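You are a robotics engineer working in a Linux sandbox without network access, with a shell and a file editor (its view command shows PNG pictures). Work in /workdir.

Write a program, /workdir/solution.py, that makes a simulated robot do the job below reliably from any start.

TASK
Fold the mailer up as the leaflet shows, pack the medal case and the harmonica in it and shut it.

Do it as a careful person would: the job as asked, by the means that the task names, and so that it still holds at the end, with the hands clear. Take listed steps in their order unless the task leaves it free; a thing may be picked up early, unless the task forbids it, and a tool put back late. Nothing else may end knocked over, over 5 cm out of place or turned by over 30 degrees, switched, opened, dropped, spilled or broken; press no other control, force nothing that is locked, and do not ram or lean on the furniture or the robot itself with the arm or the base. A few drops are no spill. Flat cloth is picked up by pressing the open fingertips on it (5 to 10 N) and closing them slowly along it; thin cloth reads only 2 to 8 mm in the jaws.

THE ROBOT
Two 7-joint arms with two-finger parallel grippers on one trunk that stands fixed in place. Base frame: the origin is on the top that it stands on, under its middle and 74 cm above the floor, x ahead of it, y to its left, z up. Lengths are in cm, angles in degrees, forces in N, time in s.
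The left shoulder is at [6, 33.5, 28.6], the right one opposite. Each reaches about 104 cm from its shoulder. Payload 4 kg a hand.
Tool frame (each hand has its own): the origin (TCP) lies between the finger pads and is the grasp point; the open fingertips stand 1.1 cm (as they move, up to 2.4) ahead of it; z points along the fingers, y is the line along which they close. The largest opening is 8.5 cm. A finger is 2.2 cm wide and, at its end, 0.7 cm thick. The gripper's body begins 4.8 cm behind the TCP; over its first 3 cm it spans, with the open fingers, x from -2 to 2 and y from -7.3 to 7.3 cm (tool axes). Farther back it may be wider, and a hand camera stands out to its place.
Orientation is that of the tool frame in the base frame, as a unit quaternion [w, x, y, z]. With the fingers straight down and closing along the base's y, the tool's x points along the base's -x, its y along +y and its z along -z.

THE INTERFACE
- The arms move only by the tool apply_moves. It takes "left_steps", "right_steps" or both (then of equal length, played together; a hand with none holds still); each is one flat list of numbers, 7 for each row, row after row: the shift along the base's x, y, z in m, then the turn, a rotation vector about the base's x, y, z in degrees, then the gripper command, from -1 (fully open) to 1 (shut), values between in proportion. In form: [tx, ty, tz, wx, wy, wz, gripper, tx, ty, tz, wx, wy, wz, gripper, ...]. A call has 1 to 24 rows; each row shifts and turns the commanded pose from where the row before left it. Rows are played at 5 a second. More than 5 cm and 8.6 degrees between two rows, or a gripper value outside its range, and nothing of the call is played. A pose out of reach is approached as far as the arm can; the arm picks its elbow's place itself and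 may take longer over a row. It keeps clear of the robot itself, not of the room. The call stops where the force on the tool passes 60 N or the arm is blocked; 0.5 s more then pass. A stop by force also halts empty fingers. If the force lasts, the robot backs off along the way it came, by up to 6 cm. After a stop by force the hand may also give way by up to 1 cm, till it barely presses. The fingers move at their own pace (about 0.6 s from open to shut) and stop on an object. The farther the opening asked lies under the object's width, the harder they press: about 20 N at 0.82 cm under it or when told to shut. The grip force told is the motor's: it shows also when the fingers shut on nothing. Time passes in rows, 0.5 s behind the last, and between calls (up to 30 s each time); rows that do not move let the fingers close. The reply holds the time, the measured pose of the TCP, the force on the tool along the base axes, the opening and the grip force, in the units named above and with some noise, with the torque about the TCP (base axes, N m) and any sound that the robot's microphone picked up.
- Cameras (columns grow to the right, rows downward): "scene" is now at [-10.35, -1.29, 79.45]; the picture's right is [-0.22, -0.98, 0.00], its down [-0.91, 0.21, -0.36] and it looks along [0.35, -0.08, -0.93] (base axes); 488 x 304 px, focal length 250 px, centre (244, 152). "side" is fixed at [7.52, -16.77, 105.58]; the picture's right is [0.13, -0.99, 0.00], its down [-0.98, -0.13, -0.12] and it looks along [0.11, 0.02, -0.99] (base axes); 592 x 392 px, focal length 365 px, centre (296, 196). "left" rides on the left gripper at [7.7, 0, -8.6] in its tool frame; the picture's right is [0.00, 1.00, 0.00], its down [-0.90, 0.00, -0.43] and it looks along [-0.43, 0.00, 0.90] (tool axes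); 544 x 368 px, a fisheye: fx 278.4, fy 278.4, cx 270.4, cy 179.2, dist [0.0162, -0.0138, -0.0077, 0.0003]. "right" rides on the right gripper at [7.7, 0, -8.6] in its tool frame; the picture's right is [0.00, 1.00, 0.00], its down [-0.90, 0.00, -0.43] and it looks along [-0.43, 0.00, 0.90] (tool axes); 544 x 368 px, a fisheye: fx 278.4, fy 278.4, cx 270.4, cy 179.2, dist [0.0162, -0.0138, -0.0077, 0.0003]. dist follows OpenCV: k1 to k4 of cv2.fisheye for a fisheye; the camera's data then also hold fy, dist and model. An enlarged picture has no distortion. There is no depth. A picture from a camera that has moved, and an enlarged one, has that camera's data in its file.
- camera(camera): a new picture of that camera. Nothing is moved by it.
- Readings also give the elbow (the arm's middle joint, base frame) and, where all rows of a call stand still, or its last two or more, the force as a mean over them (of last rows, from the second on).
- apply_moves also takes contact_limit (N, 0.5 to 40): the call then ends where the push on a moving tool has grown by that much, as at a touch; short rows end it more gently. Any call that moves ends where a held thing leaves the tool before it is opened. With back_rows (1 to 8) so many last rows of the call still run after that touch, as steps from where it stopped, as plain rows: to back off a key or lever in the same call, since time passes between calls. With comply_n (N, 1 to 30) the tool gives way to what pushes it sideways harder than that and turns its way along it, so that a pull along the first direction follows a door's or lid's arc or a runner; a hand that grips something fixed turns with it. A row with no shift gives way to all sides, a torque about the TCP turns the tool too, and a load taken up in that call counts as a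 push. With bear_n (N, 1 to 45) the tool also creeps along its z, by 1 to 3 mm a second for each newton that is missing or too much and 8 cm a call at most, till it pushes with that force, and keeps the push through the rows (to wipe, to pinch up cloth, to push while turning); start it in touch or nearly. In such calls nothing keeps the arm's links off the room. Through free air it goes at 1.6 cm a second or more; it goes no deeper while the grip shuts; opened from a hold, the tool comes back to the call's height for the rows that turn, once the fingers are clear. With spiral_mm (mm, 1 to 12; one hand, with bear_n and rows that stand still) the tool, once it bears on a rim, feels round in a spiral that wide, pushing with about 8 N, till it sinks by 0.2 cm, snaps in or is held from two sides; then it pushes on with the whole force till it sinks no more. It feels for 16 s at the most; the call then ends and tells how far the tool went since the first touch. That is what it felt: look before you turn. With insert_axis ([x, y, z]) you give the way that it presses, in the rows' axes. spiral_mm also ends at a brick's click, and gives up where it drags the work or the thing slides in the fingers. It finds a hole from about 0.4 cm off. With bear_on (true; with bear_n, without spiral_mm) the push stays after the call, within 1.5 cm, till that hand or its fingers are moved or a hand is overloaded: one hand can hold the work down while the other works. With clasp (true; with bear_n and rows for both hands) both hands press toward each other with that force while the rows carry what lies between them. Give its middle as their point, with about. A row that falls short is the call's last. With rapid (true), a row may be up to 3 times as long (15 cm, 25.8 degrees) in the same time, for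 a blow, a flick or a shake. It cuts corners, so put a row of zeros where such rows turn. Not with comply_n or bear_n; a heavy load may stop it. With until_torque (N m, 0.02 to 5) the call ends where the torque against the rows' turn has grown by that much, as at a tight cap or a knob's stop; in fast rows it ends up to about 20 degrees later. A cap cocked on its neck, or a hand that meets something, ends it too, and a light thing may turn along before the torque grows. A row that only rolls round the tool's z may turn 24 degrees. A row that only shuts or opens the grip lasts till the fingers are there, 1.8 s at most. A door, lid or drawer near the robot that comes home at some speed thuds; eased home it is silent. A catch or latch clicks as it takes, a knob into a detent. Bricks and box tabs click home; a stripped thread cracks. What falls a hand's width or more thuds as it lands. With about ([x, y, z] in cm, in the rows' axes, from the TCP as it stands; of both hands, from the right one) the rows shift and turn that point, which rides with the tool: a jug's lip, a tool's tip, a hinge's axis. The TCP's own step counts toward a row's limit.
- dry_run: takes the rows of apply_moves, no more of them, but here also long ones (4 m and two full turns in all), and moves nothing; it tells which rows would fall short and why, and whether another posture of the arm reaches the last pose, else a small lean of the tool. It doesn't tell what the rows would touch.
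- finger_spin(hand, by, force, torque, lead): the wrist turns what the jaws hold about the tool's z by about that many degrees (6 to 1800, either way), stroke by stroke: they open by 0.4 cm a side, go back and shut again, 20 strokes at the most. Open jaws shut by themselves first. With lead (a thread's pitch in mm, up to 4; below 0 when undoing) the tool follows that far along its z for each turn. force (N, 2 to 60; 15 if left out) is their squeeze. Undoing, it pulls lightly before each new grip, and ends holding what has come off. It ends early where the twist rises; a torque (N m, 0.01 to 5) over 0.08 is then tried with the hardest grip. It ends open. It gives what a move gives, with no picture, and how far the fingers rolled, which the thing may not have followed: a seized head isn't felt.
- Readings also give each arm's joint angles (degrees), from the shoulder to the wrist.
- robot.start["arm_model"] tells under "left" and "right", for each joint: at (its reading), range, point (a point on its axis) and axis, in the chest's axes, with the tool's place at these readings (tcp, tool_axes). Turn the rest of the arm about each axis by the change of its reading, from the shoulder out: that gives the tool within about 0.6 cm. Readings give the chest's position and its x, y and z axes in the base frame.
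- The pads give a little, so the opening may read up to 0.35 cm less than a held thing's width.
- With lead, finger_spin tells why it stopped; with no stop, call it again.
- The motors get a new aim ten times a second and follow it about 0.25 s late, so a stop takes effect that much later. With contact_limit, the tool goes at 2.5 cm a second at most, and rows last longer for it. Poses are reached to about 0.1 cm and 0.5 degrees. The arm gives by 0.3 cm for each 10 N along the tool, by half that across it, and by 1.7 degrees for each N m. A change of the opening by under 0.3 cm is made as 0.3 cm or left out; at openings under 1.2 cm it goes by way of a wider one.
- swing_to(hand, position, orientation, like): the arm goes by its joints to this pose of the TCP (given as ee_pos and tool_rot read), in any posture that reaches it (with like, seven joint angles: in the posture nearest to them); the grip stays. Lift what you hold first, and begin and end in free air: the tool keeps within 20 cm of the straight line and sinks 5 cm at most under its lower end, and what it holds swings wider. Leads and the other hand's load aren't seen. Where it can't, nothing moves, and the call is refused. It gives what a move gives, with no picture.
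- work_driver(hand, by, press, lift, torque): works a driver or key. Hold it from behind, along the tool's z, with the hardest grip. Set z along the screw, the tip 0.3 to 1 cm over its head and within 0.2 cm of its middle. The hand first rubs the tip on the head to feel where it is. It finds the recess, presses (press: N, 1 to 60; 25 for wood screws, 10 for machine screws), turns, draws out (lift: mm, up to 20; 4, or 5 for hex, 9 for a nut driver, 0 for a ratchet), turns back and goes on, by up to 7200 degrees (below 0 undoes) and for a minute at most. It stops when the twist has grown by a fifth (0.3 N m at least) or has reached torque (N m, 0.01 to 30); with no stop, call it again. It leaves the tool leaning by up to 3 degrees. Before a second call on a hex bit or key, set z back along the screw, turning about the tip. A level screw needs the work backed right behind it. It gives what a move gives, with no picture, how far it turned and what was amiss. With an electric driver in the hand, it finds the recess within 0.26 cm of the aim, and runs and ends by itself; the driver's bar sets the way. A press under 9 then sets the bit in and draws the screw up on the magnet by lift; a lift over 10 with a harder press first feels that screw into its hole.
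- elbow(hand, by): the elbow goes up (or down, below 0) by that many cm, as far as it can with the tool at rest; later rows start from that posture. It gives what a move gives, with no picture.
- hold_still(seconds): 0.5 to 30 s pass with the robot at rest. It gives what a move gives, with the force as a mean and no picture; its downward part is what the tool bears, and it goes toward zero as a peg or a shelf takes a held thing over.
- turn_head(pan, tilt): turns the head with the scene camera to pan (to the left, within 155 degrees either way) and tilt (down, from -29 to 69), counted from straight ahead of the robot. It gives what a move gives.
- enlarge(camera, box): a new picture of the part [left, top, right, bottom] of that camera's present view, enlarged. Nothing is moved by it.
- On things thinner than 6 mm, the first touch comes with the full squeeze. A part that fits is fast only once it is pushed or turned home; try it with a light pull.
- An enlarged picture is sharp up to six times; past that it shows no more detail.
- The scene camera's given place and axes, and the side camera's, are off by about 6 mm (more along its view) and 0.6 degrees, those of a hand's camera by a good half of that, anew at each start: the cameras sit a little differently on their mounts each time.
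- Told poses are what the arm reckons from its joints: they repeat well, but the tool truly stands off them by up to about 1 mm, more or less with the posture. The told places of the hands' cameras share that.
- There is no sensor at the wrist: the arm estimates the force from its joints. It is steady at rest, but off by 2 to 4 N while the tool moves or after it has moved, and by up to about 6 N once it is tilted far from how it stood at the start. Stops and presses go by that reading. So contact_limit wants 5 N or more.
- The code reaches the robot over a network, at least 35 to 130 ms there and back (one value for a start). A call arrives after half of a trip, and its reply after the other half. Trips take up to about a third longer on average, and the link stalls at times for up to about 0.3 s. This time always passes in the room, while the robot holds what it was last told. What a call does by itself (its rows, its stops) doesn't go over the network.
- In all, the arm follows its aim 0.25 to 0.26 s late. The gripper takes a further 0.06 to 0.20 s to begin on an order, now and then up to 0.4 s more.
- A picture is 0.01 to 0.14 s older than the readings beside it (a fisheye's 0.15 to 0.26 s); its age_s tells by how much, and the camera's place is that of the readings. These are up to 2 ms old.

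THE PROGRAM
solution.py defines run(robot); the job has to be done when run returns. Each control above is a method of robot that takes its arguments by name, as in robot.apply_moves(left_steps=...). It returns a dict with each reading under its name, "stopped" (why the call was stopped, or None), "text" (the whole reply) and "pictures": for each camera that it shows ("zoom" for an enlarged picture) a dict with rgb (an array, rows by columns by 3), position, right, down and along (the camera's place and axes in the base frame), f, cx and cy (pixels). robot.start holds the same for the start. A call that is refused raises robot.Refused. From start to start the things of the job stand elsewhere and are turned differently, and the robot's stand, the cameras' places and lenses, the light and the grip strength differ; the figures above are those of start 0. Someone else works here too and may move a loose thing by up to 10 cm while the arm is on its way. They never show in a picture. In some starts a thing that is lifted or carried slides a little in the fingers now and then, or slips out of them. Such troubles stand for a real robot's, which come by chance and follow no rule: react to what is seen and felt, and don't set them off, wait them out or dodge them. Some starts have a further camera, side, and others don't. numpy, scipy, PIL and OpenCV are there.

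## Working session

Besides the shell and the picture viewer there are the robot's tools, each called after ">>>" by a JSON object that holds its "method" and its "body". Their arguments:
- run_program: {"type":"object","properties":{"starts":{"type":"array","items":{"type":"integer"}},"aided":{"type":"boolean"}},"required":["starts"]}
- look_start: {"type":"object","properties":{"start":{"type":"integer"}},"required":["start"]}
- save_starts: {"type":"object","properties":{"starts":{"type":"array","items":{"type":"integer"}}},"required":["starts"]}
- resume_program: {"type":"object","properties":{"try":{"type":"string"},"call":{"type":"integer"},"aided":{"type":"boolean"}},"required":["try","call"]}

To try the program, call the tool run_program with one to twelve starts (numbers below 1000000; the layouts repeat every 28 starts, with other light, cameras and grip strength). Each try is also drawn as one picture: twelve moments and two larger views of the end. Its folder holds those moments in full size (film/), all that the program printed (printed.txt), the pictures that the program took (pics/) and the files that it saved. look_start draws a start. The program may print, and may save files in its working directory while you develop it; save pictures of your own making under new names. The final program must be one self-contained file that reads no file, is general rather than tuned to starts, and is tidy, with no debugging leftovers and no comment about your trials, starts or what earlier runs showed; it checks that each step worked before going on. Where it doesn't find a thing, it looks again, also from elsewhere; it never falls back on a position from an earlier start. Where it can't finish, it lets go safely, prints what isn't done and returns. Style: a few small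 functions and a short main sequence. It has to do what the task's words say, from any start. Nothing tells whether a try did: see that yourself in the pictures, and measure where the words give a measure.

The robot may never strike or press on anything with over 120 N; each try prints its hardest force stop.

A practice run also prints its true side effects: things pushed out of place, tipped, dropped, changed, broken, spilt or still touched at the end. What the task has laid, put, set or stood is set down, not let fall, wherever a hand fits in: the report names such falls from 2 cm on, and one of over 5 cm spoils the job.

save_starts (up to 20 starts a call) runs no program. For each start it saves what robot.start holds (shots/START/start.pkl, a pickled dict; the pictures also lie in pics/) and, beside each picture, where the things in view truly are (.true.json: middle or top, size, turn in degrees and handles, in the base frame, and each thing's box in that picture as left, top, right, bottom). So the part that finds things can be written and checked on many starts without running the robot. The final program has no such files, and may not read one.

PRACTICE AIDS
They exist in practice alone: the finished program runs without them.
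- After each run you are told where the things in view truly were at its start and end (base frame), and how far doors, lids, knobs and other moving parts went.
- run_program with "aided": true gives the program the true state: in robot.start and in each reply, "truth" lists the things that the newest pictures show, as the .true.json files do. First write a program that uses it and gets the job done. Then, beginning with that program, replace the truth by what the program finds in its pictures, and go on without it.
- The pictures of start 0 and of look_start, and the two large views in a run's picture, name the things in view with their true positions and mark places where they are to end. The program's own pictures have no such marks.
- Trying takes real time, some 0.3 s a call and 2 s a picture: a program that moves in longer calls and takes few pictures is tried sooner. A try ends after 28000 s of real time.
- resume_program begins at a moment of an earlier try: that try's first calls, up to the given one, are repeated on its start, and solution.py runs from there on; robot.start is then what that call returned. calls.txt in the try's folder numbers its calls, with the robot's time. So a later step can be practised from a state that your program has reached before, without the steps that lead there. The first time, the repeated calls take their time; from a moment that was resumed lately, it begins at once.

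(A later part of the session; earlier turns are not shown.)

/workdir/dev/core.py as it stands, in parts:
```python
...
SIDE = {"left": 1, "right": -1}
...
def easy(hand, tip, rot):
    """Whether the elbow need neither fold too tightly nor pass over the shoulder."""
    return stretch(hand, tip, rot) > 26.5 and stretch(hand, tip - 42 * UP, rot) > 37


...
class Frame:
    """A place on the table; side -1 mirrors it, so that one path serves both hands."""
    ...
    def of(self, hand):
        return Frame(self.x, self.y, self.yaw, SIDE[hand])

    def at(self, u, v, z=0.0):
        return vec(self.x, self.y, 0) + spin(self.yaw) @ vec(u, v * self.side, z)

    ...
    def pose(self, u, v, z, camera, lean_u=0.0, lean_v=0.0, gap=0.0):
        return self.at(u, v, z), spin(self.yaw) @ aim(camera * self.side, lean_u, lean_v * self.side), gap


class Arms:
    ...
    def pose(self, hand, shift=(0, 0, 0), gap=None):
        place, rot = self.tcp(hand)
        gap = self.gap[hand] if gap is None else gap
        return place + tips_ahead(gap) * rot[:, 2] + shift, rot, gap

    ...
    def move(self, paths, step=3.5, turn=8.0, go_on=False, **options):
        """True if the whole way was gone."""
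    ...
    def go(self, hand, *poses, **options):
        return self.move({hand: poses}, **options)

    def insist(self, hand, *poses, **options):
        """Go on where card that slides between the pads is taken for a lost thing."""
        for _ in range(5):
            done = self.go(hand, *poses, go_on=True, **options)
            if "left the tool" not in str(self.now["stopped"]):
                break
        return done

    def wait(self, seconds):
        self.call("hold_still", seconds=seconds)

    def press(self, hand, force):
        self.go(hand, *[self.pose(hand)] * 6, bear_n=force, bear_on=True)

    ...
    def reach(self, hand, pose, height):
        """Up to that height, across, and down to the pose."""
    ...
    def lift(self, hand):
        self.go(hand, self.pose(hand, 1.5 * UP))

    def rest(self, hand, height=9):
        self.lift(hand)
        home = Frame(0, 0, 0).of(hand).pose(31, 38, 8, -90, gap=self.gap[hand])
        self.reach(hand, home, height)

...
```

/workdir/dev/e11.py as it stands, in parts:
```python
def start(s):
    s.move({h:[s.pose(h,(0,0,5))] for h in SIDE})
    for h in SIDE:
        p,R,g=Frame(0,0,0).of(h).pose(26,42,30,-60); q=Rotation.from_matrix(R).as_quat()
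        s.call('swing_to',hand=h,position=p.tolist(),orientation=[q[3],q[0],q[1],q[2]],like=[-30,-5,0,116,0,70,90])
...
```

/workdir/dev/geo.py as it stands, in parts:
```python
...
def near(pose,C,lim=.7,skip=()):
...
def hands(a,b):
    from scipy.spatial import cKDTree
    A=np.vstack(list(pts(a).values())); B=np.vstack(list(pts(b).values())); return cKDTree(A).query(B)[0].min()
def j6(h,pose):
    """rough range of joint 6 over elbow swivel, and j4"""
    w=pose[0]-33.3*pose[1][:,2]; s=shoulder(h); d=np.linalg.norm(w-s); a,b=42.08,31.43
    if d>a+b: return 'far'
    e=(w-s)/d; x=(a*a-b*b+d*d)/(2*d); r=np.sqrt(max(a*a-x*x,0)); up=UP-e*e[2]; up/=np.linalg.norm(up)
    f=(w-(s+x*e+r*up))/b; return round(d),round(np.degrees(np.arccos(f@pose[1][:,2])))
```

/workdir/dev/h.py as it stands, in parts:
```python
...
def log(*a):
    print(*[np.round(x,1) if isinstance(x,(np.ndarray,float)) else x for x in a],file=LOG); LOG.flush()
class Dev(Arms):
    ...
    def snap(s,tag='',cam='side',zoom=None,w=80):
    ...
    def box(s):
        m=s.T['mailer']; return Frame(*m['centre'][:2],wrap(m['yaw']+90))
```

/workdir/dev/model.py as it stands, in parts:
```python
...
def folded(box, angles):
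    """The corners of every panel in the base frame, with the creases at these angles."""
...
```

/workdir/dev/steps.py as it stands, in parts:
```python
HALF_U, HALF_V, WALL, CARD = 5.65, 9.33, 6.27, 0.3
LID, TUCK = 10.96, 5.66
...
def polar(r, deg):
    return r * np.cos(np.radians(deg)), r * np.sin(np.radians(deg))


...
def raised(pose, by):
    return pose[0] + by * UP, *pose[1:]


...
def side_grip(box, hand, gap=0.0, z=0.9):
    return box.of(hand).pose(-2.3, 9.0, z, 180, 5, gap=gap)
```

View /workdir/start0/pics/000_scene.png

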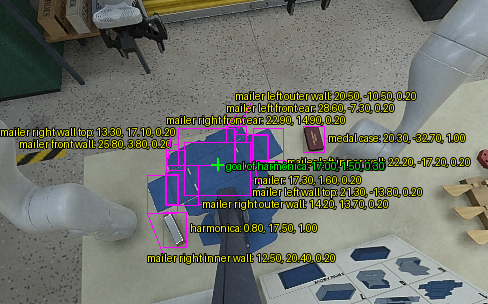

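```bash
cd /workdir && cat > /tmp/g.py <<'E'
import sys
exec(open('/workdir/dev/geo.py').read()); exec(open('/workdir/dev/steps.py').read()); exec(open('/workdir/dev/lid.py').read())
b=Frame(21.4,-2.8,-15); f=b.of('left')
A={'front':90,'back':91,'lid':8}
for s_ in SIDE: A.update({f'{s_} {k}':90 for k in('front ear','back ear','outer','top','inner')})
skip=['right inner','right outer','right top','right front ear','right back ear']
for u,z,lu,cam in [(-3.8,3.2,0,180),(-3.8,3.2,-5,180),(-3.3,3.2,-10,180),(-3.3,3.2,-20,180),(-3,3.2,-30,180),(-3.8,3.2,0,0),(-3.8,3.2,10,180)]:
    hold=b.of('right').pose(u,9,z,cam,lu,gap=.9)
    print(u,z,lu,cam,j6('right',hold),easy('right',*hold[:2]))
    for T,W in((0,0),(60,0),(115,0),(60,100)): print('   ',T,W,near(hold,folded(b,{**A,'tuck':T,'right wing':W}),skip=skip))
E
python3 /tmp/g.py
```

```text
-3.8 3.2 0 180 (26, 14) False
    0 0 ['finger/front 0.6', 'link/front 0.3']
    60 0 ['finger/front 0.6', 'link/front 0.3', 'base/tuck 0.0', 'block/tuck 0.3']
    115 0 ['finger/front 0.6', 'link/front 0.3', 'base/tuck 0.2', 'block/tuck -0.1']
    60 100 ['finger/front 0.6', 'link/front 0.3', 'base/tuck 0.0', 'base/right wing -0.0', 'block/tuck 0.3', 'block/right wing -0.1']
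-3.8 3.2 -5 180 (26, 14) False
    0 0 ['finger/front 0.3', 'link/front 0.2']
    60 0 ['finger/front 0.3', 'link/front 0.2', 'block/tuck 0.3']
    115 0 ['finger/front 0.3', 'link/front 0.2', 'block/tuck -0.1']
    60 100 ['finger/front 0.3', 'link/front 0.2', 'base/right wing 0.5', 'block/tuck 0.3', 'block/right wing -0.1']
-3.3 3.2 -10 180 (26, 17) False
    0 0 ['finger/front 0.5', 'link/front 0.1']
    60 0 ['finger/front 0.5', 'link/front 0.1', 'block/tuck 0.3']
    115 0 ['finger/front 0.5', 'link/front 0.1', 'block/tuck -0.1']
    60 100 ['finger/front 0.5', 'link/front 0.1', 'block/tuck 0.3', 'block/right wing 0.0']
-3.3 3.2 -20 180 (26, 25) False
    0 0 ['finger/front -0.1', 'link/front -0.0', 'base/POST -0.8', 'cam/POST -0.9']
    60 0 ['finger/front -0.1', 'link/front -0.0', 'base/POST -0.8', 'cam/POST -0.9']
    115 0 ['finger/front -0.1', 'link/front -0.0', 'base/POST -0.8', 'cam/POST -0.9']
    60 100 ['finger/front -0.1', 'link/front -0.0', 'base/POST -0.8', 'cam/POST -0.9']
-3 3.2 -30 180 (28, 34) True
    0 0 ['finger/front -0.1', 'link/front -0.1', 'base/POST -3.7', 'cam/POST -3.0']
    60 0 ['finger/front -0.1', 'link/front -0.1', 'base/POST -3.7', 'cam/POST -3.0']
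    115 0 ['finger/front -0.1', 'link/front -0.1', 'base/POST -3.7', 'cam/POST -3.0']
    60 100 ['finger/front -0.1', 'link/front -0.1', 'base/POST -3.7', 'cam/POST -3.0']
-3.8 3.2 0 0 (26, 14) False
    0 0 ['finger/front 0.6', 'link/front 0.3', 'cam/lid -0.1', 'cam/tuck -0.1', 'cam/right wing -0.0']
    60 0 ['finger/front 0.6', 'link/front 0.3', 'base/tuck -0.0', 'cam/lid -0.1', 'cam/tuck -0.1', 'cam/right wing -0.0']
    115 0 ['finger/front 0.6', 'link/front 0.3', 'base/tuck 0.2', 'cam/lid -0.1', 'cam/tuck -0.1', 'cam/right wing -0.0']
    60 100 ['finger/front 0.6', 'link/front 0.3', 'base/tuck -0.0', 'base/right wing -0.0', 'cam/lid -0.1', 'cam/tuck -0.1', 'cam/right wing -0.1']
-3.8 3.2 10 180 (27, 20) True
    0 0 ['finger/front 0.6', 'base/tuck -0.1', 'block/lid -0.1', 'block/tuck 0.6', 'block/right wing -0.1']
    60 0 ['finger/front 0.6', 'base/tuck -0.1', 'block/lid -0.1', 'block/tuck 0.6', 'block/right wing -0.1']
    115 0 ['finger/front 0.6', 'link/tuck -0.1', 'base/tuck -0.1', 'block/lid -0.1', 'block/tuck 0.0', 'block/right wing -0.1']
    60 100 ['finger/front 0.6', 'link/right wing -0.1', 'base/tuck -0.1', 'base/right wing -0.0', 'block/lid -0.1', 'block/tuck 0.6', 'block/right wing -0.1']
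```

View /workdir/runs/059_start19/film.png

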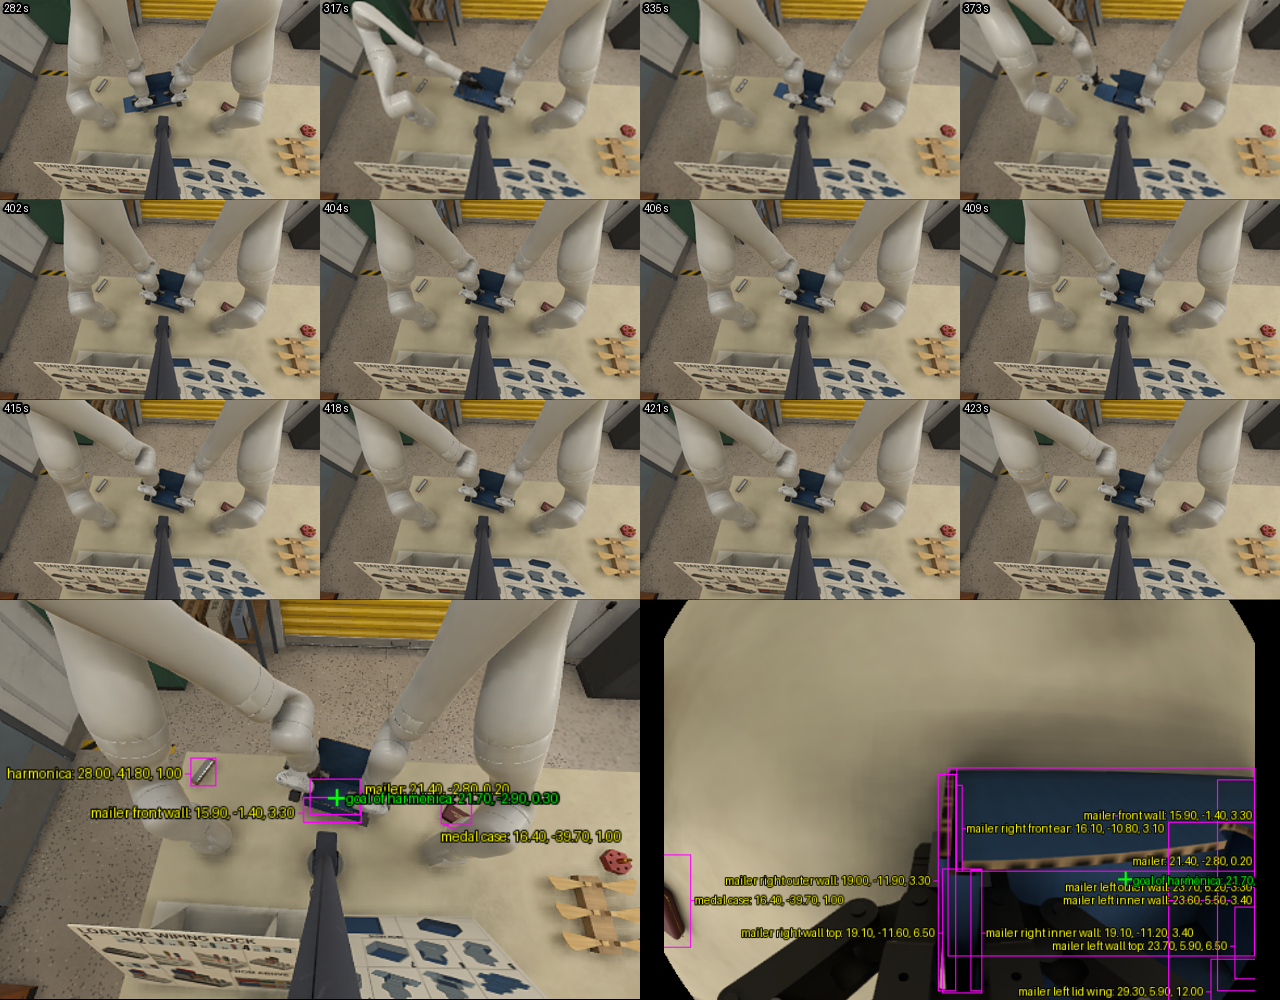

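```bash
cd /workdir
cat > dev/lid.py <<'E'


def on_lid(deg, along, ahead=0.0):
    """u and z of a point so far up the lid, which stands at deg, and so far in front of it."""
    cos, sin = polar(1, deg)
    return HALF_U + along * cos - ahead * sin, WALL + 0.15 + along * sin + ahead * cos


def wing_pose(f, lid, v, front, rear=-2.0):
    """The hand from the side, its pads so far in front of the lid."""
    u, z = on_lid(lid, 7.2, (front + rear) / 2)
    (du, dz), (cos, sin) = polar(1, lid), polar(1, 9)
    inward, along = f.at(0, -1) - f.at(0, 0), f.at(du, 0, dz) - f.at(0, 0)
    camera, fingers = cos * along - sin * inward, cos * inward + sin * along
    return f.at(u, v, z), np.column_stack([camera, np.cross(fingers, camera), fingers]), front - rear


WING_WAY = [(17, -2), (12, -2), (11.8, 0.8), (10.7, 2.9), (8.9, 3.7), (7, 3.6), (5.3, 2.5), (4.8, 1.2, -1.2)]


def hem_pose(f, lid):
    return wing_pose(f, lid, 4.8, 0.25, 0.25)


def hem_wing(arms, hand, box, lid):
    f = box.of(hand)
    way = [wing_pose(f, lid, *p) for p in WING_WAY]
    arms.reach(hand, way[0], 14)
    for p in way[1:3], way[3:5], way[5:6], way[6:]:
        arms.go(hand, *p, step=1, go_on=True)
        arms.snap('wing')
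    arms.insist(hand, *[hem_pose(f, lid)] * 4)
    arms.snap('hem')
    arms.wait(8)


def let_go_of_wing(arms, hand, box, lid):
    f = box.of(hand)
    arms.insist(hand, *[wing_pose(f, lid, 4.8, 0.9, -0.7)] * 3)
    arms.insist(hand, wing_pose(f, lid, 15, 0.9, -0.7), step=1)
    arms.snap('wing done')


def tuck_pose(f, lid, deg, r=3.6):
    """An upright finger's edge on the tuck, which is folded by deg."""
    u, z = on_lid(lid, LID + polar(r, deg)[0], polar(r, deg)[1])
    return f.pose(u - 1.25, -3, z, 0)
E
cat > /tmp/g.py <<'E'
import sys
exec(open('/workdir/dev/geo.py').read()); exec(open('/workdir/dev/steps.py').read()); exec(open('/workdir/dev/lid.py').read())
b=Frame(21.5,0,0); f=b.of('left'); r=b.of('right')
A={'front':90,'back':90,'lid':9}
for s_ in SIDE: A.update({f'{s_} {k}':90 for k in('front ear','back ear','outer','top','inner')})
skip=['right inner','right outer','right top','right front ear','right back ear']
hold=r.pose(-2.8,9,.3,180,gap=.9); print(j6('right',hold),easy('right',*hold[:2]),near(hold,folded(b,A),skip=skip))
for w,W in zip(WING_WAY,(0,0,25,55,85,110,140,165)):
    p=wing_pose(f,99,*w); print(w,j6('left',p),easy('left',*p[:2]),near(p,folded(b,{**A,'left wing':W}),skip=[('finger','left wing')]),round(hands(p,hold),1))
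for lid,T in((120,0),(145,-20),(145,40),(145,80),(145,115),(155,115),(162,100)):
    p=hem_pose(f,lid); q=tuck_pose(r,lid,T); C=folded(b,{**A,'lid':lid-90,'tuck':T,'left wing':175,'right wing':103})
    print(lid,T,j6('left',p),near(p,C,skip=[('finger','left wing'),('finger','lid')]),'|',j6('right',q),near(q,C,skip=[('finger','tuck')]),round(hands(p,q),1),C['tuck'][2].round(1))
E
python3 /tmp/g.py
```

```text
(28, 10) True ['finger/floor 0.0', 'link/front 0.7']
(17, -2) (34, 84) True [] 20.7
(12, -2) (32, 84) True [] 16.1
(11.8, 0.8) (31, 82) True [] 14.9
(10.7, 2.9) (30, 81) True [] 13.4
(8.9, 3.7) (30, 82) True [] 11.5
(7, 3.6) (29, 84) True [] 9.7
(5.3, 2.5) (29, 87) True [] 8.3
(4.8, 1.2, -1.2) (29, 88) True [] 8.4
120 0 (29, 85) ['link/lid 0.1', 'link/left wing 0.1'] | (45, 58) [] 6.5 [19.1  7.  20.3]
145 -20 (29, 80) ['link/lid 0.1', 'link/left outer -0.1', 'link/left top -0.1', 'link/left inner 0.1', 'link/left wing 0.1'] | (43, 51) [] 6.3 [15.3  7.  16.9]
145 40 (29, 80) ['link/lid 0.1', 'link/left outer -0.1', 'link/left top -0.1', 'link/left inner 0.1', 'link/left wing 0.1'] | (41, 45) [] 5.9 [13.1  7.  12.3]
145 80 (29, 80) ['link/lid 0.1', 'link/left outer -0.1', 'link/left top -0.1', 'link/left inner 0.1', 'link/left wing 0.1'] | (40, 41) [] 4.5 [14.6  7.   9.1]
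145 115 (29, 80) ['link/lid 0.1', 'link/left outer -0.1', 'link/left top -0.1', 'link/left inner 0.1', 'link/left wing 0.1'] | (40, 40) ['finger/lid 0.6', 'link/lid 0.0', 'link/tuck 0.0'] 2.5 [17.3  7.   7.7]
155 115 (29, 78) ['link/lid 0.1', 'link/left front ear 0.6', 'link/left back ear 0.5', 'link/left outer -0.1', 'link/left top -0.1', 'link/left inner -0.1', 'link/left wing 0.1'] | (40, 36) ['finger/lid 0.0', 'link/lid 0.0', 'link/tuck 0.1'] 2.1 [17.2  7.   6. ]
162 100 (29, 77) ['finger/left top 0.3', 'finger/left inner 0.3', 'link/lid 0.1', 'link/left front ear 0.2', 'link/left back ear 0.1', 'link/left outer -0.1', 'link/left top -0.1', 'link/left inner -0.1', 'link/left wing 0.1'] | (39, 34) ['finger/front -0.0', 'finger/lid 0.5', 'link/lid 0.0', 'link/tuck 0.1'] 2.5 [16.   7.   4.8]
```

```bash
cd /workdir && cat > dev/t.py <<'E'
def run(robot):
    s=Dev(robot); s.gap.update(left=0,right=0); s.quiet=True
    s.snap('0'); b=s.box()
    s.rest('left',12)
    n=Frame(21.5,0,0)
    s.insist('right',side_grip(b,'right',0,.9))
    s.insist('right',*[side_grip(Frame(b.x+(n.x-b.x)*k,b.y+(n.y-b.y)*k,b.yaw+(n.yaw-b.yaw)*k),'right',0,.9) for k in np.linspace(0,1,6)],step=1,turn=4)
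    s.snap('carried'); b=s.box(); r=b.of('right')
    s.insist('right',*[side_grip(b,'right',3,1.2)]*3); s.insist('right',*[r.pose(-2.8,9,.9,180,gap=3)]*2); s.insist('right',*[r.pose(-2.8,9,.9,180)]*4)
    s.press('right',30); s.snap('held'); b=s.box()
    lid=s.st['BW']+s.st['D']; log('lid',lid)
    hem_wing(s,'left',b,lid)
    s.snap('hem',cam='left')
    s.lift('right'); s.insist('right',*[r.pose(-2.8,9,1.5,180,gap=3)]*3); s.insist('right',r.pose(-2.8,9,9,180,gap=3)); s.go('right',r.pose(-2.8,18,9,180,gap=3))
    s.snap('free'); b=s.box()
    hem_wing(s,'right',b,lid)
    let_go_of_wing(s,'right',b,lid)
E
dev/mk steps lid t
```

```text
(no output)
```

>>> {"method": "resume_program", "body": {"try": "059", "call": 344, "aided": true}}

```text
refused: try: one of 048_start19, 049_start19, 050_start19, 051_start19, 052_start19, 053_start19, 054_start19, 055_start19, 056_start19, 057_start19, 058_start19, 059_start19
```

```bash
cd /workdir && dev/lg
```

```text
#2 SNAP 0 FW=91 LBE=90 LFE=90 LIW=110 LOW=90 LWT=69 RBE=90 RFE=90 RIW=95 ROW=90 RWT=86 box=(21.3, -2.9, 0.2, -15.0, 0)
#5 SNAP (8.2, 9.8, 2.8) 0  lF[0, 0, 0] g1.6
#8 SNAP (8.625, 9.375, 2.8) 8 LIW=111 lF[0, 0, 2] g0.9
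#11 SNAP (8.625, 9.375, 1.8) 9 LIW=106 LWT=75 lF[0, 1, 12] g0.9
#14 SNAP (8.625, 9.375, 0.7) 8 LIW=102 LWT=78 lF[0, 1, 11] g0.9
#17 SNAP (7.5, 10.5, 1) 0  lF[1, 0, 2] g3.0
#20 SNAP (7.5, 10.5, 8) 0  lF[-1, 2, 0] g3.0
#23 SNAP (8.9, 8.9, 6.9) 29 box=(21.3, -2.8, 0.2, -15.0, 0) lF[1, 0, 2] g0.0
#24 t=418 l[23.4, 5.7, 6.8] F[2, 1, 9] g0.0 j54,22,-14,133,32,24,100 sw6 heard: click, click
#26 SNAP (8.9, 8.9, 6.4) 26 LIW=98 LWT=81 lF[2, 1, 9] g0.0
#29 SNAP (8.9, 8.9, 6.0) 26 LWT=83 box=(21.4, -2.8, 0.2, -15.0, 0) lF[0, 1, 18] g0.0
#32 SNAP (8.9, 8.9, 8) 29 LIW=97 LWT=82 lF[0, 0, 0] g0.0
```

>>> {"method": "resume_program", "body": {"try": "059_start19", "call": 344, "aided": true}}

```text
start 19: the program ran to its end; ended at 494 s after 65 calls; force stops 0; side effects: kb box lid is still touched; kb box left dust is still touched; picture: runs/060_start19/film.png
truly, at the start (base frame, cm): mailer middle [20.2, -0.4, 0.2], turned 63.0 degrees; medal case middle [16.4, -39.7, 1.0], turned -122.0 degrees; mailer inside top [19.9, -0.2, 0.3], turned 63.0 degrees; harmonica middle [28.0, 41.8, 1.0], turned 156.0 degrees; mailer right front ear middle [33.2, 5.8, 0.2], turned to -0.0 degrees (shut 90.0, open 0.0); mailer right inner wall middle [29.1, 16.8, 0.2], turned to 0.0 degrees (shut 90.0, open 0.0); mailer right wall top middle [27.5, 13.8, 0.2], turned to 0.0 degrees (shut 90.0, open 0.0); mailer right outer wall middle [25.9, 10.7, 0.2], turned to -0.0 degrees (shut 90.0, open 0.0); mailer front wall middle [28.0, -4.4, 0.2], turned to 0.0 degrees (shut 90.0, open 0.0); mailer right back ear middle [17.8, 13.8, 0.2], turned to 0.0 degrees (shut 90.0, open 0.0); fan vane middle [-1.5, -78.7, 3.0], turned -90.0 degrees; fan vane middle [-1.5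, -66.3, 3.0], turned 90.0 degrees; mailer back wall middle [12.4, 3.6, 0.2], turned to -0.0 degrees (shut 90.0, open 0.0); mailer right lid wing middle [9.5, 16.9, 0.2], turned to 0.0 degrees (shut 90.0, open 0.0)
truly, at the end (base frame, cm): mailer middle [20.9, -0.6, 0.2], turned -88.0 degrees; medal case middle [16.4, -39.7, 1.0], turned -122.0 degrees; mailer inside top [21.3, -0.6, 0.3], turned -88.0 degrees; harmonica middle [28.0, 41.8, 1.0], turned 156.0 degrees; mailer left lid wing middle [26.0, 5.5, 12.0], turned to 172.0 degrees (shut 90.0, open 0.0); mailer lid middle [26.5, -0.4, 12.0], turned to -0.5 degrees (shut 90.0, open 0.0); mailer left wall top middle [20.6, 8.4, 6.5], turned to 82.2 degrees (shut 90.0, open 0.0); mailer right lid wing middle [24.5, -8.1, 12.0], turned to 102.8 degrees (shut 90.0, open 0.0); mailer tuck flap middle [26.6, -0.4, 20.2], turned to -0.9 degrees (shut 90.0, open 0.0); mailer left inner wall middle [20.6, 8.1, 3.4], turned to 97.1 degrees (shut 90.0, open 0.0); mailer left outer wall middle [20.6, 8.8, 3.3], turned to 89.6 degrees (shut 90.0, open 0.0); mailer right wall top middle [21.2, -9.6, 6.5], turned to 83.1 degrees (shut 90.0, open 0.0); mailer back wall middle [26.5, -0.4, 3.3], turned to 90.3 degrees (shut 90.0, open 0.0); mailer right outer wall middle [21.2, -9.9, 3.3], turned to 89.6 degrees (shut 90.0, open 0.0); mailer right inner wall middle [21.1, -9.2, 3.4], turned to 96.2 degrees (shut 90.0, open 0.0); mailer front wall middle [15.3, -0.7, 3.3], turned to 90.4 degrees (shut 90.0, open 0.0)
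truly, parts that move: mailer right front ear turns from 90 (shut) to 0 (open) degrees: -0 at the start, -0 to 89.6 on the way, 89.5 at the end; mailer right inner wall turns from 90 (shut) to 0 (open) degrees: 0 at the start, 0 to 96.6 on the way, 96.2 at the end; mailer right wall top turns from 90 (shut) to 0 (open) degrees: 0 at the start, 0 to 85.6 on the way, 83.1 at the end; mailer right outer wall turns from 90 (shut) to 0 (open) degrees: -0 at the start, -0 to 90 on the way, 89.6 at the end; mailer front wall turns from 90 (shut) to 0 (open) degrees: 0 at the start, 0 to 91 on the way, 90.4 at the end; mailer right back ear turns from 90 (shut) to 0 (open) degrees: 0 at the start, 0 to 89.6 on the way, 89.5 at the end; mailer back wall turns from 90 (shut) to 0 (open) degrees: -0 at the start, -0 to 91.2 on the way, 90.3 at the end; mailer right lid wing turns from 90 (shut) to 0 (open) degrees: 0 at the start, -0.8 to 172 on the way, 102.8 at the end
```

```bash
cd /workdir && dev/lg
```

```text
#2 SNAP 0 FW=91 LFE=90 LIW=97 LOW=90 LWT=82 RBE=90 RFE=90 RIW=95 ROW=90 RWT=86 box=(21.4, -2.8, 0.2, -15.0, 0)
#10 SNAP carried BW=91 RIW=96 RDW=-1 RWT=84 box=(21.3, -0.2, 0.2, -1.0, 0) rF[-4, -3, 19] g0.9
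#16 SNAP held BW=90 RIW=97 box=(20.7, -0.2, 0.2, -1.0, 0) rF[0, -1, 30] g0.9
lid 90
#22 SNAP wing BW=91 LDW=12 RIW=96 box=(20.7, -0.1, 0.2, 0.0, 0) lF[-2, -2, -1] g2.8
#25 SNAP wing LDW=79 D=6 box=(20.7, -0.1, 0.3, 0.0, 1) lF[-3, 0, 0] g5.8
#28 SNAP wing LDW=114 D=2 TF=-1 box=(20.8, -0.2, 0.2, -1.0, 0) lF[-4, -2, 1] g5.5
#31 SNAP wing FW=90 LDW=154 D=-4 box=(20.9, -0.2, 0.2, -1.0, 0) lF[-6, -1, 1] g2.4
#34 SNAP hem LDW=172 D=0 box=(20.8, -0.2, 0.2, -1.0, 0) lF[-3, 1, 1] g0.8
#36 SNAP hem  lF[-3, 1, 1] g0.8
  ! stretch right 23.7
#42 SNAP free BW=90 RWT=83 box=(20.7, -0.3, 0.2, -1.0, 0) rF[1, 0, 2] g3.0
#48 SNAP wing RDW=21 box=(20.5, -0.2, 0.2, -2.0, 0) rF[7, -2, 1] g2.8
#51 SNAP wing RDW=81 box=(20.6, -0.2, 0.2, -2.0, 0) rF[3, -4, 0] g5.8
#54 SNAP wing RDW=109 box=(20.6, -0.2, 0.2, -1.0, 0) rF[1, -4, 1] g5.8
#57 SNAP wing RDW=155 box=(21.0, -0.5, 0.2, 2.0, 0) rF[0, -3, 2] g2.4
#60 SNAP hem RDW=172 box=(20.7, -0.3, 0.2, -1.0, 0) rF[3, -2, 2] g0.8
#65 SNAP wing done RDW=103 box=(20.9, -0.6, 0.2, 2.0, 0) rF[2, -1, 2] g1.6
```

```bash
cd /workdir && tail -1 runs/060*/calls.txt && python3 - <<'E'
import re
s=open('dev/lid.py').read()
s=s.replace('''def hem_pose(f, lid):
    return wing_pose(f, lid, 4.8, 0.25, 0.25)''','''def hem_pose(f, lid, v=4.8):
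    return wing_pose(f, lid, v, 0.15, 0.15)''')
open('dev/lid.py','w').write(s)
E
cat > dev/t.py <<'E'
def run(robot):
    s=Dev(robot); s.gap.update(left=0,right=1.6); s.quiet=True
    b=Frame(20.7,-0.2,-1); f=b.of('left'); r=b.of('right'); lid=90
    s.snap('0')
    s.insist('left',*[wing_pose(f,lid,4.8,.8,-.5)]*3); s.insist('left',*[wing_pose(f,lid,6.3,.8,-.5)]*2); s.insist('left',*[hem_pose(f,lid,6.3)]*4)
    s.snap('regrip')
    for a in (110,130,145):
        s.insist('left',*[hem_pose(f,x,6.3) for x in np.linspace(lid,a,5)],step=1); lid=a; s.snap(str(a))
    s.reach('right',raised(tuck_pose(r,lid,0,3),3),22)
    for part in ((0,20,40),(55,70,85),(95,105,115)):
        s.go('right',*[tuck_pose(r,lid,T) for T in part],step=1,go_on=True); s.snap('T%d'%part[-1])
    s.snap('',cam='right')
    for lid,T in ((150,115),(155,112),(160,100)):
        s.move({'left':[hem_pose(f,lid,6.3)],'right':[tuck_pose(r,lid,T,3.0)]},step=1,go_on=True); s.snap('L%d'%lid)
    s.snap('',cam='right')
    s.go('right',r.pose(-8,-3,9,0),r.pose(-8,-1,13,0),r.pose(-3,0,13,0),go_on=True); s.snap('off')
    u,z=on_lid(lid,9,-.15)
    s.go('right',r.pose(u-1.1,0,z+.1,0),go_on=True)
    let_go_of_wing(s,'left',b,lid)
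    for z in (8.5,7.5,6.6,6.1):
        s.go('right',r.pose(-3.8,0,z,0),step=.5,go_on=True); s.snap('z%.1f'%z)
    s.wait(8)
    s.go('right',r.pose(-3.8,0,14,0),step=1,go_on=True); s.snap('up'); s.wait(10); s.snap('later')
    s.reach('right',r.pose(-3.8,14,14,90,0,20),14); s.snap('',cam='right'); s.snap('',zoom=b.at(0,0,5))
E
dev/mk steps lid t
```

```text
409 493.6 s camera
```

>>> {"method": "resume_program", "body": {"try": "060_start19", "call": 409, "aided": true}}

```text
start 19: the program ran to its end; ended at 562 s after 72 calls; force stops 0; side effects: kb harmonica is still touched; picture: runs/061_start19/film.png
truly, at the start (base frame, cm): mailer middle [20.2, -0.4, 0.2], turned 63.0 degrees; medal case middle [16.4, -39.7, 1.0], turned -122.0 degrees; mailer inside top [19.9, -0.2, 0.3], turned 63.0 degrees; harmonica middle [28.0, 41.8, 1.0], turned 156.0 degrees; mailer right front ear middle [33.2, 5.8, 0.2], turned to -0.0 degrees (shut 90.0, open 0.0); mailer right inner wall middle [29.1, 16.8, 0.2], turned to 0.0 degrees (shut 90.0, open 0.0); mailer right wall top middle [27.5, 13.8, 0.2], turned to 0.0 degrees (shut 90.0, open 0.0); mailer right outer wall middle [25.9, 10.7, 0.2], turned to -0.0 degrees (shut 90.0, open 0.0); mailer front wall middle [28.0, -4.4, 0.2], turned to 0.0 degrees (shut 90.0, open 0.0); mailer right back ear middle [17.8, 13.8, 0.2], turned to 0.0 degrees (shut 90.0, open 0.0); fan vane middle [-1.5, -78.7, 3.0], turned -90.0 degrees; fan vane middle [-1.5, -66.3, 3.0], turned 90.0 degrees; mailer back wall middle [12.4, 3.6, 0.2], turned to -0.0 degrees (shut 90.0, open 0.0); mailer right lid wing middle [9.5, 16.9, 0.2], turned to 0.0 degrees (shut 90.0, open 0.0)
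truly, at the end (base frame, cm): mailer middle [20.4, 5.0, 0.2], turned -93.0 degrees; medal case middle [16.4, -39.7, 1.0], turned -122.0 degrees; mailer inside top [20.8, 5.0, 0.3], turned -93.0 degrees; harmonica middle [26.9, 51.2, 0.8], turned 173.0 degrees; mailer left wall top middle [21.0, 14.0, 6.5], turned to 82.0 degrees (shut 90.0, open 0.0); mailer left outer wall middle [21.0, 14.4, 3.3], turned to 89.6 degrees (shut 90.0, open 0.0); mailer left inner wall middle [21.0, 13.6, 3.5], turned to 97.3 degrees (shut 90.0, open 0.0); mailer left lid wing middle [21.0, 12.7, 4.0], turned to 103.3 degrees (shut 90.0, open 0.0); mailer lid middle [20.5, 5.0, 6.2], turned to 91.5 degrees (shut 90.0, open 0.0); mailer tuck flap middle [15.1, 5.4, 3.2], turned to 88.1 degrees (shut 90.0, open 0.0); mailer front wall middle [14.8, 5.4, 3.3], turned to 89.4 degrees (shut 90.0, open 0.0); mailer right wall top middle [19.9, -4.0, 6.5], turned to 82.9 degrees (shut 90.0, open 0.0); mailer back wall middle [26.0, 4.7, 3.3], turned to 90.9 degrees (shut 90.0, open 0.0); mailer right outer wall middle [19.9, -4.3, 3.3], turned to 89.6 degrees (shut 90.0, open 0.0); mailer right inner wall middle [19.9, -3.6, 3.4], turned to 96.4 degrees (shut 90.0, open 0.0); mailer right lid wing middle [20.1, -2.7, 3.9], turned to 102.4 degrees (shut 90.0, open 0.0)
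truly, parts that move: mailer right front ear turns from 90 (shut) to 0 (open) degrees: -0 at the start, -0 to 89.6 on the way, 89.5 at the end; mailer right inner wall turns from 90 (shut) to 0 (open) degrees: 0 at the start, 0 to 96.6 on the way, 96.4 at the end; mailer right wall top turns from 90 (shut) to 0 (open) degrees: 0 at the start, 0 to 85.6 on the way, 82.9 at the end; mailer right outer wall turns from 90 (shut) to 0 (open) degrees: -0 at the start, -0 to 90 on the way, 89.6 at the end; mailer front wall turns from 90 (shut) to 0 (open) degrees: 0 at the start, 0 to 90.9 on the way, 89.4 at the end; mailer right back ear turns from 90 (shut) to 0 (open) degrees: 0 at the start, 0 to 0 on the way, 0 at the end; mailer back wall turns from 90 (shut) to 0 (open) degrees: -0 at the start, -0 to 91.2 on the way, 90.9 at the end; mailer right lid wing turns from 90 (shut) to 0 (open) degrees: 0 at the start, -0.8 to 172 on the way, 102.4 at the end
```

```bash
cd /workdir && dev/lg
```

```text
#2 SNAP 0 BW=90 LIW=97 LDW=172 LOW=90 LWT=82 RFE=90 RIW=96 RDW=103 ROW=90 RWT=83 TF=-1 box=(20.9, -0.6, 0.2, 2.0, 0)
#7 SNAP regrip box=(21.1, 0.2, 0.2, 3.0, 0) lF[-3, -4, 2] g0.7
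#10 SNAP 110 BW=91 D=18 box=(21.0, 0.1, 0.3, 2.0, 1) lF[-4, -2, 2] g0.7
#13 SNAP 130 FW=90 D=38 box=(21.0, 0.1, 0.4, 2.0, 2) lF[-3, -1, 5] g0.7
#16 SNAP 145 D=54 box=(20.9, 0.2, 0.4, 1.0, 1) lF[-4, -3, 4] g0.7
#23 SNAP T40 D=55 TF=36 box=(21.0, 0.5, 0.2, 0.0, 0) rF[0, 1, 8] g0.0
#26 SNAP T85 D=54 TF=83 box=(21.0, 0.5, 0.2, 0.0, 1) rF[-3, 2, 7] g0.0
#29 SNAP T115 TF=110 box=(21.1, 0.5, 0.2, 0.0, 0) rF[-3, 1, 5] g0.0
#30 SNAP   rF[-3, 1, 5] g0.0
#33 SNAP L150 D=58 TF=114 box=(20.9, 0.4, 0.4, 0.0, 1) lF[2, -2, 4] g0.7 rF[-4, 2, 3] g0.0
#36 SNAP L155 D=63 TF=113 box=(20.8, 0.4, 0.4, 0.0, 1) lF[1, -3, 2] g0.7 rF[-1, 1, 2] g0.0
#39 SNAP L160 D=68 TF=105 lF[1, -1, 5] g0.7 rF[-2, 0, 3] g0.0
#40 SNAP  box=(20.8, 0.4, 0.3, 0.0, 1) lF[1, -1, 5] g0.7 rF[-2, 0, 3] g0.0
#43 SNAP off TF=104 box=(20.6, 0.4, 0.3, 0.0, 1) rF[1, 1, 1] g0.0
#46 t=529 l[19.9, 14.9, 9.0] F[-2, -2, 1] g1.6 j-91,116,-53,128,30,51,175 sw87 the left forearm leant on something, up to 16 N
#48 SNAP wing done BW=90 FW=89 LDW=103 D=72 RDW=102 TF=102 box=(20.3, 5.1, 0.2, -4.0, 0) lF[-2, -2, 1] g1.6
#49 t=530 r[16.9, -0.1, 8.5] F[1, 0, 3] g0.0 j56,25,-20,121,14,37,-86 sw10 the left forearm leant on something, up to 16 N
#51 SNAP z8.5 D=79 TF=98 rF[1, 0, 3] g0.0
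#52 t=532 r[16.9, -0.1, 7.5] F[1, 2, 5] g0.0 j57,26,-19,122,14,35,-87 sw10 the left forearm leant on something, up to 16 N
#54 SNAP z7.5 D=85 TF=94 box=(20.3, 5.0, 0.2, -4.0, 0) rF[1, 2, 5] g0.0
#55 t=533 r[17.0, -0.1, 6.5] F[1, 0, 4] g0.0 j58,27,-18,122,15,33,-88 sw10 the left forearm leant on something, up to 15 N
#57 SNAP z6.6 D=90 TF=89 box=(20.4, 5.0, 0.2, -4.0, 0) rF[1, 0, 4] g0.0
#58 t=534 r[16.9, -0.0, 6.3] F[0, 0, 8] g0.0 j58,27,-18,122,16,32,-88 sw10 the left forearm leant on something, up to 15 N
#60 SNAP z6.1 BW=91 D=92 TF=88 rF[0, 0, 8] g0.0
#61 t=543 the left forearm leant on something, up to 14 N
#62 t=545 r[16.8, -0.1, 14.0] F[0, 1, 0] g0.0 j54,18,-22,117,9,47,-82 sw8 the left forearm leant on something, up to 13 N
#64 SNAP up box=(20.4, 5.0, 0.2, -3.0, 0) rF[0, 1, 0] g0.0
#65 t=556 the left forearm leant on something, up to 13 N
#67 SNAP later  rF[0, 1, 0] g0.0
#68 t=558 r[16.8, -7.1, 14.0] F[1, 1, 2] g0.0 j56,10,-13,127,3,44,-117 sw3 the left forearm leant on something, up to 13 N
  ! stretch right 21.1
#70 t=562 r[16.7, -14.0, 13.9] F[0, -1, 2] g0.0 j13,-5,-25,145,-27,36,-107 sw-3 right hand OOR: row 11 (row 11: joint 4 at its end (1 is at the shoulder); short by 0.3 cm and 6.0 degrees) the left forearm leant on something, up to 14 N
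#72 SNAP ABORT  rF[0, -1, 2] g0.0
```

View /workdir/runs/061_start19/film.png

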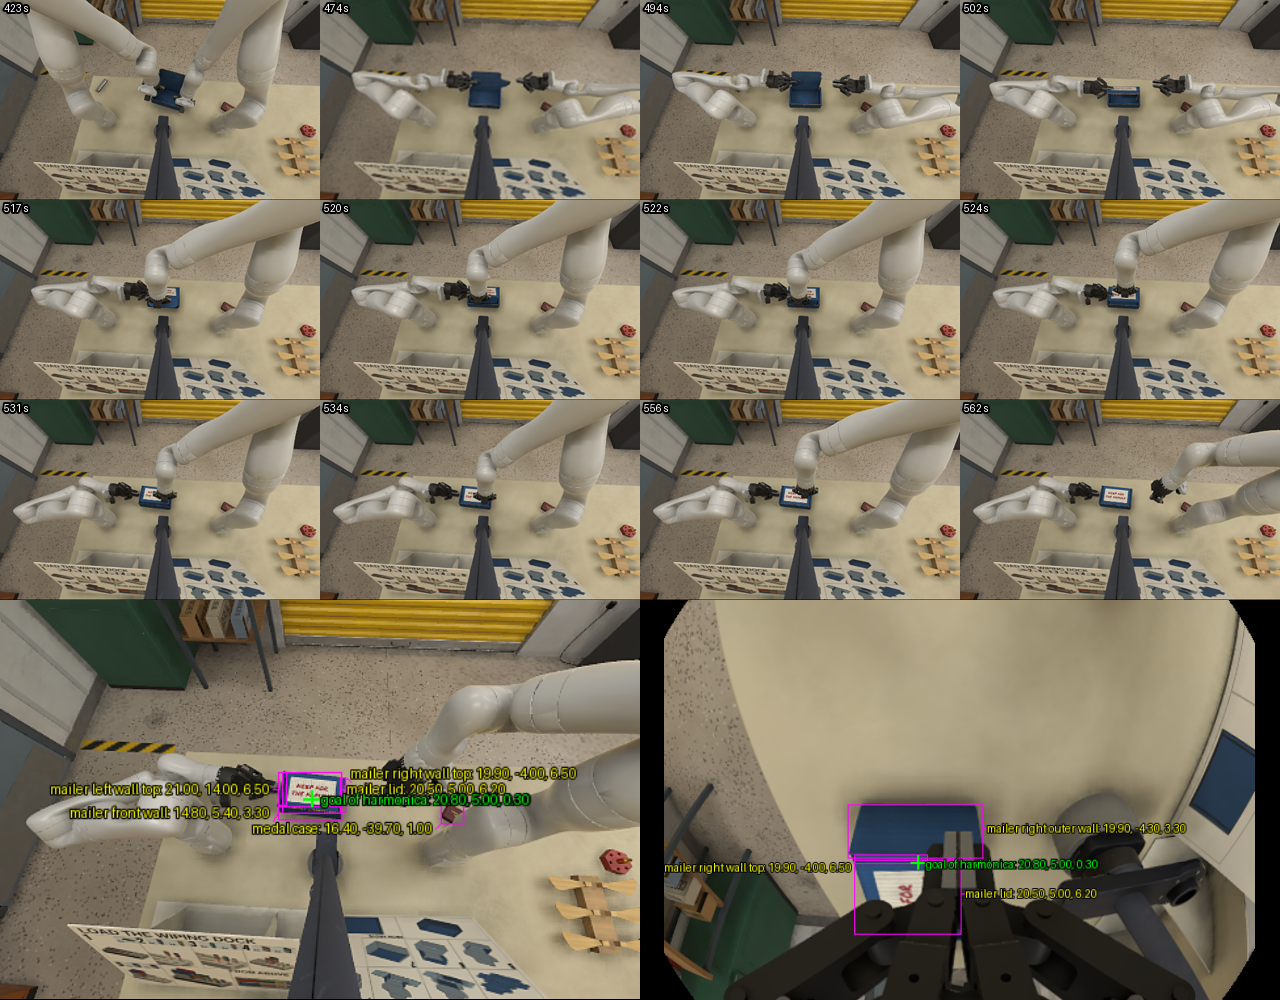

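```bash
cd /workdir && python3 - <<'E'
import pickle,numpy as np
for r in ('060','061'):
  for e in pickle.load(open(f'runs/{r}_start19/rec.pkl','rb')):
    n=e['now']; print(r,e['n'],e['tag'],np.round(n['left_joint angles']).astype(int).tolist(),np.round(n['left_elbow']).tolist(),np.round(n['right_joint angles']).astype(int).tolist())
E
```

```text
060 2 0 [51, 20, -17, 132, 29, 27, 102] [15.0, 22.0, 68.0] [49, 31, -11, 142, 12, 8, 94]
060 10 carried [-2, 15, 11, 138, -6, 28, 108] [17.0, 34.0, 69.0] [42, 34, -18, 136, 19, 16, 104]
060 16 held [-2, 15, 11, 138, -6, 28, 108] [17.0, 34.0, 69.0] [56, 32, -8, 139, 21, 10, 96]
060 22 wing [-68, 100, -42, 130, -25, 38, 159] [21.0, 72.0, 22.0] [56, 32, -8, 139, 21, 10, 96]
060 25 wing [-68, 106, -44, 134, -23, 28, 159] [21.0, 71.0, 17.0] [56, 31, -8, 140, 21, 10, 96]
060 28 wing [-66, 109, -46, 135, -24, 24, 159] [22.0, 70.0, 15.0] [56, 32, -8, 139, 21, 10, 96]
060 31 wing [-63, 112, -49, 134, -24, 20, 159] [23.0, 68.0, 13.0] [56, 32, -8, 139, 21, 10, 96]
060 34 hem [-63, 112, -49, 135, -24, 20, 159] [23.0, 68.0, 13.0] [56, 32, -8, 139, 21, 10, 96]
060 36 hem [-63, 112, -49, 135, -24, 20, 159] [23.0, 68.0, 13.0] [57, 32, -8, 139, 21, 10, 96]
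060 42 free [-63, 112, -49, 135, -24, 20, 159] [23.0, 68.0, 13.0] [12, 11, -44, 145, 17, 28, 109]
060 48 wing [-63, 112, -49, 134, -24, 21, 158] [23.0, 68.0, 13.0] [-73, 102, -43, 132, -19, 36, 155]
060 51 wing [-63, 112, -49, 134, -24, 20, 159] [23.0, 68.0, 13.0] [-71, 107, -44, 136, -19, 27, 156]
060 54 wing [-63, 112, -49, 135, -24, 20, 159] [23.0, 68.0, 13.0] [-69, 110, -46, 136, -20, 22, 157]
060 57 wing [-64, 113, -49, 135, -24, 20, 159] [23.0, 68.0, 13.0] [-66, 113, -49, 136, -21, 19, 156]
060 60 hem [-63, 112, -49, 135, -24, 20, 159] [23.0, 68.0, 13.0] [-66, 113, -48, 136, -20, 18, 156]
060 65 wing done [-63, 112, -49, 135, -24, 20, 159] [23.0, 68.0, 13.0] [-77, 97, -40, 130, -17, 43, 153]
061 2 0 [-63, 112, -49, 135, -24, 20, 159] [23.0, 68.0, 13.0] [-77, 97, -40, 130, -17, 43, 153]
061 7 regrip [-65, 110, -48, 134, -23, 24, 158] [22.0, 69.0, 15.0] [-76, 97, -40, 130, -17, 43, 153]
061 10 110 [-68, 113, -49, 135, -3, 23, 158] [20.0, 69.0, 13.0] [-76, 97, -40, 130, -17, 43, 153]
061 13 130 [-71, 116, -50, 135, 14, 24, 162] [18.0, 69.0, 11.0] [-76, 97, -40, 130, -17, 43, 153]
061 16 145 [-73, 118, -51, 135, 30, 26, 162] [16.0, 69.0, 9.0] [-76, 97, -40, 130, -17, 43, 153]
061 23 T40 [-73, 118, -51, 135, 30, 26, 162] [16.0, 69.0, 9.0] [62, 22, -23, 115, 12, 46, -93]
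061 26 T85 [-74, 119, -51, 135, 30, 26, 163] [16.0, 69.0, 9.0] [61, 25, -22, 116, 14, 41, -93]
061 29 T115 [-74, 119, -51, 135, 30, 26, 163] [16.0, 69.0, 9.0] [59, 26, -21, 116, 14, 40, -91]
061 30  [-74, 119, -51, 135, 30, 26, 163] [16.0, 69.0, 9.0] [59, 26, -21, 116, 14, 40, -91]
061 33 L150 [-74, 120, -50, 135, 32, 27, 165] [15.0, 69.0, 8.0] [59, 27, -21, 116, 14, 39, -91]
061 36 L155 [-75, 120, -50, 135, 35, 28, 168] [15.0, 69.0, 8.0] [60, 28, -21, 117, 15, 38, -92]
061 39 L160 [-75, 120, -50, 135, 38, 28, 170] [15.0, 69.0, 8.0] [62, 28, -20, 118, 16, 36, -94]
061 40  [-75, 120, -50, 135, 38, 28, 170] [15.0, 69.0, 8.0] [62, 28, -20, 118, 16, 36, -94]
061 43 off [-75, 120, -50, 135, 38, 28, 170] [15.0, 69.0, 8.0] [53, 19, -22, 117, 10, 45, -82]
061 48 wing done [-91, 116, -53, 128, 30, 51, 175] [5.0, 71.0, 11.0] [56, 23, -20, 120, 13, 39, -86]
061 51 z8.5 [-91, 116, -54, 128, 30, 51, 175] [5.0, 71.0, 11.0] [56, 25, -20, 121, 14, 37, -86]
061 54 z7.5 [-91, 116, -54, 128, 30, 51, 175] [5.0, 71.0, 11.0] [57, 26, -19, 122, 14, 35, -87]
061 57 z6.6 [-91, 116, -54, 128, 30, 51, 175] [5.0, 71.0, 11.0] [58, 27, -18, 122, 15, 33, -88]
061 60 z6.1 [-91, 116, -54, 128, 30, 51, 175] [5.0, 71.0, 11.0] [58, 27, -18, 122, 16, 32, -88]
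061 64 up [-91, 116, -54, 128, 30, 51, 175] [5.0, 71.0, 11.0] [54, 18, -22, 117, 9, 47, -82]
061 67 later [-91, 116, -53, 128, 30, 51, 175] [5.0, 71.0, 11.0] [54, 18, -22, 117, 9, 47, -82]
061 72 ABORT [-91, 116, -53, 128, 30, 51, 175] [5.0, 71.0, 11.0] [13, -5, -25, 145, -27, 36, -107]
```

```bash
cd /workdir && python3 - <<'E'
import pickle,numpy as np
s=pickle.load(open('shots/19/start.pkl','rb'))
import pprint; pprint.pprint(s['arm_model'],width=200,compact=True); print([k for k in s])
E
```

```text
{'left': {'at': [-0.87, 19.59, -36.75, 89.25, 11.99, 75.07, 142.72],
          'axis': [[0.0, 0.0, -1.0], [-0.0153, 0.9999, 0.0], [0.3352, 0.0051, 0.9421], [0.5514, 0.8098, -0.2006], [0.7683, -0.5866, -0.2562], [0.6069, 0.7948, 0.0003], [0.0014, -0.0007, -1.0]],
          'point': [[6.0, 33.0, -12.83], [5.99, 33.54, 0.0], [13.03, 34.28, 19.82], [19.73, 33.87, 39.77], [35.4, 21.13, 34.56], [43.52, 14.9, 31.85], [43.54, 14.88, 15.1]],
          'range': [[-175.0, 175.0], [-126.0, 126.0], [-175.0, 175.0], [2.0, 145.0], [-175.0, 175.0], [-117.0, 117.0], [-175.0, 175.0]],
          'slides': [False, False, False, False, False, False, False],
          'tcp': [43.56, 14.87, 0.9],
          'tool_axes': [[-1.0, 0.0015, -0.0014], [0.0015, 1.0, -0.0007], [0.0014, -0.0007, -1.0]]},
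 'right': {'at': [-48.16, 23.1, 18.83, 79.2, -7.42, 78.86, -112.97],
           'axis': [[0.0, 0.0, 1.0], [0.745, 0.6671, 0.0], [-0.2618, 0.2923, -0.9198], [0.9031, 0.4103, -0.1266], [-0.3834, 0.9033, 0.1924], [0.9205, 0.3906, 0.0002], [-0.0005, 0.0006, 1.0]],
           'point': [[6.0, -33.0, -12.83], [5.6, -33.36, 0.0], [10.63, -39.93, 19.35], [16.71, -45.82, 38.62], [25.28, -64.39, 34.53], [29.36, -73.95, 32.49], [29.38, -73.95, 15.75]],
           'range': [[-175.0, 175.0], [-126.0, 126.0], [-175.0, 175.0], [2.0, 145.0], [-175.0, 175.0], [-117.0, 117.0], [-175.0, 175.0]],
           'slides': [False, False, False, False, False, False, False],
           'tcp': [29.39, -73.96, 1.54],
           'tool_axes': [[-1.0, -0.0004, -0.0005], [-0.0004, 1.0, -0.0006], [0.0005, -0.0006, -1.0]]}}
['stopped', 'text', 't', 'left_ee_pos', 'left_tool_rot', 'left_wrist_force', 'left_ft_torque', 'left_finger_gap', 'left_gripper_force', 'left_joint angles', 'left_elbow', 'right_ee_pos', 'right_tool_rot', 'right_wrist_force', 'right_ft_torque', 'right_finger_gap', 'right_gripper_force', 'right_joint angles', 'right_elbow', 'chest position', 'chest axes', 'head pan, tilt', 'pictures', 'arm_model']
```

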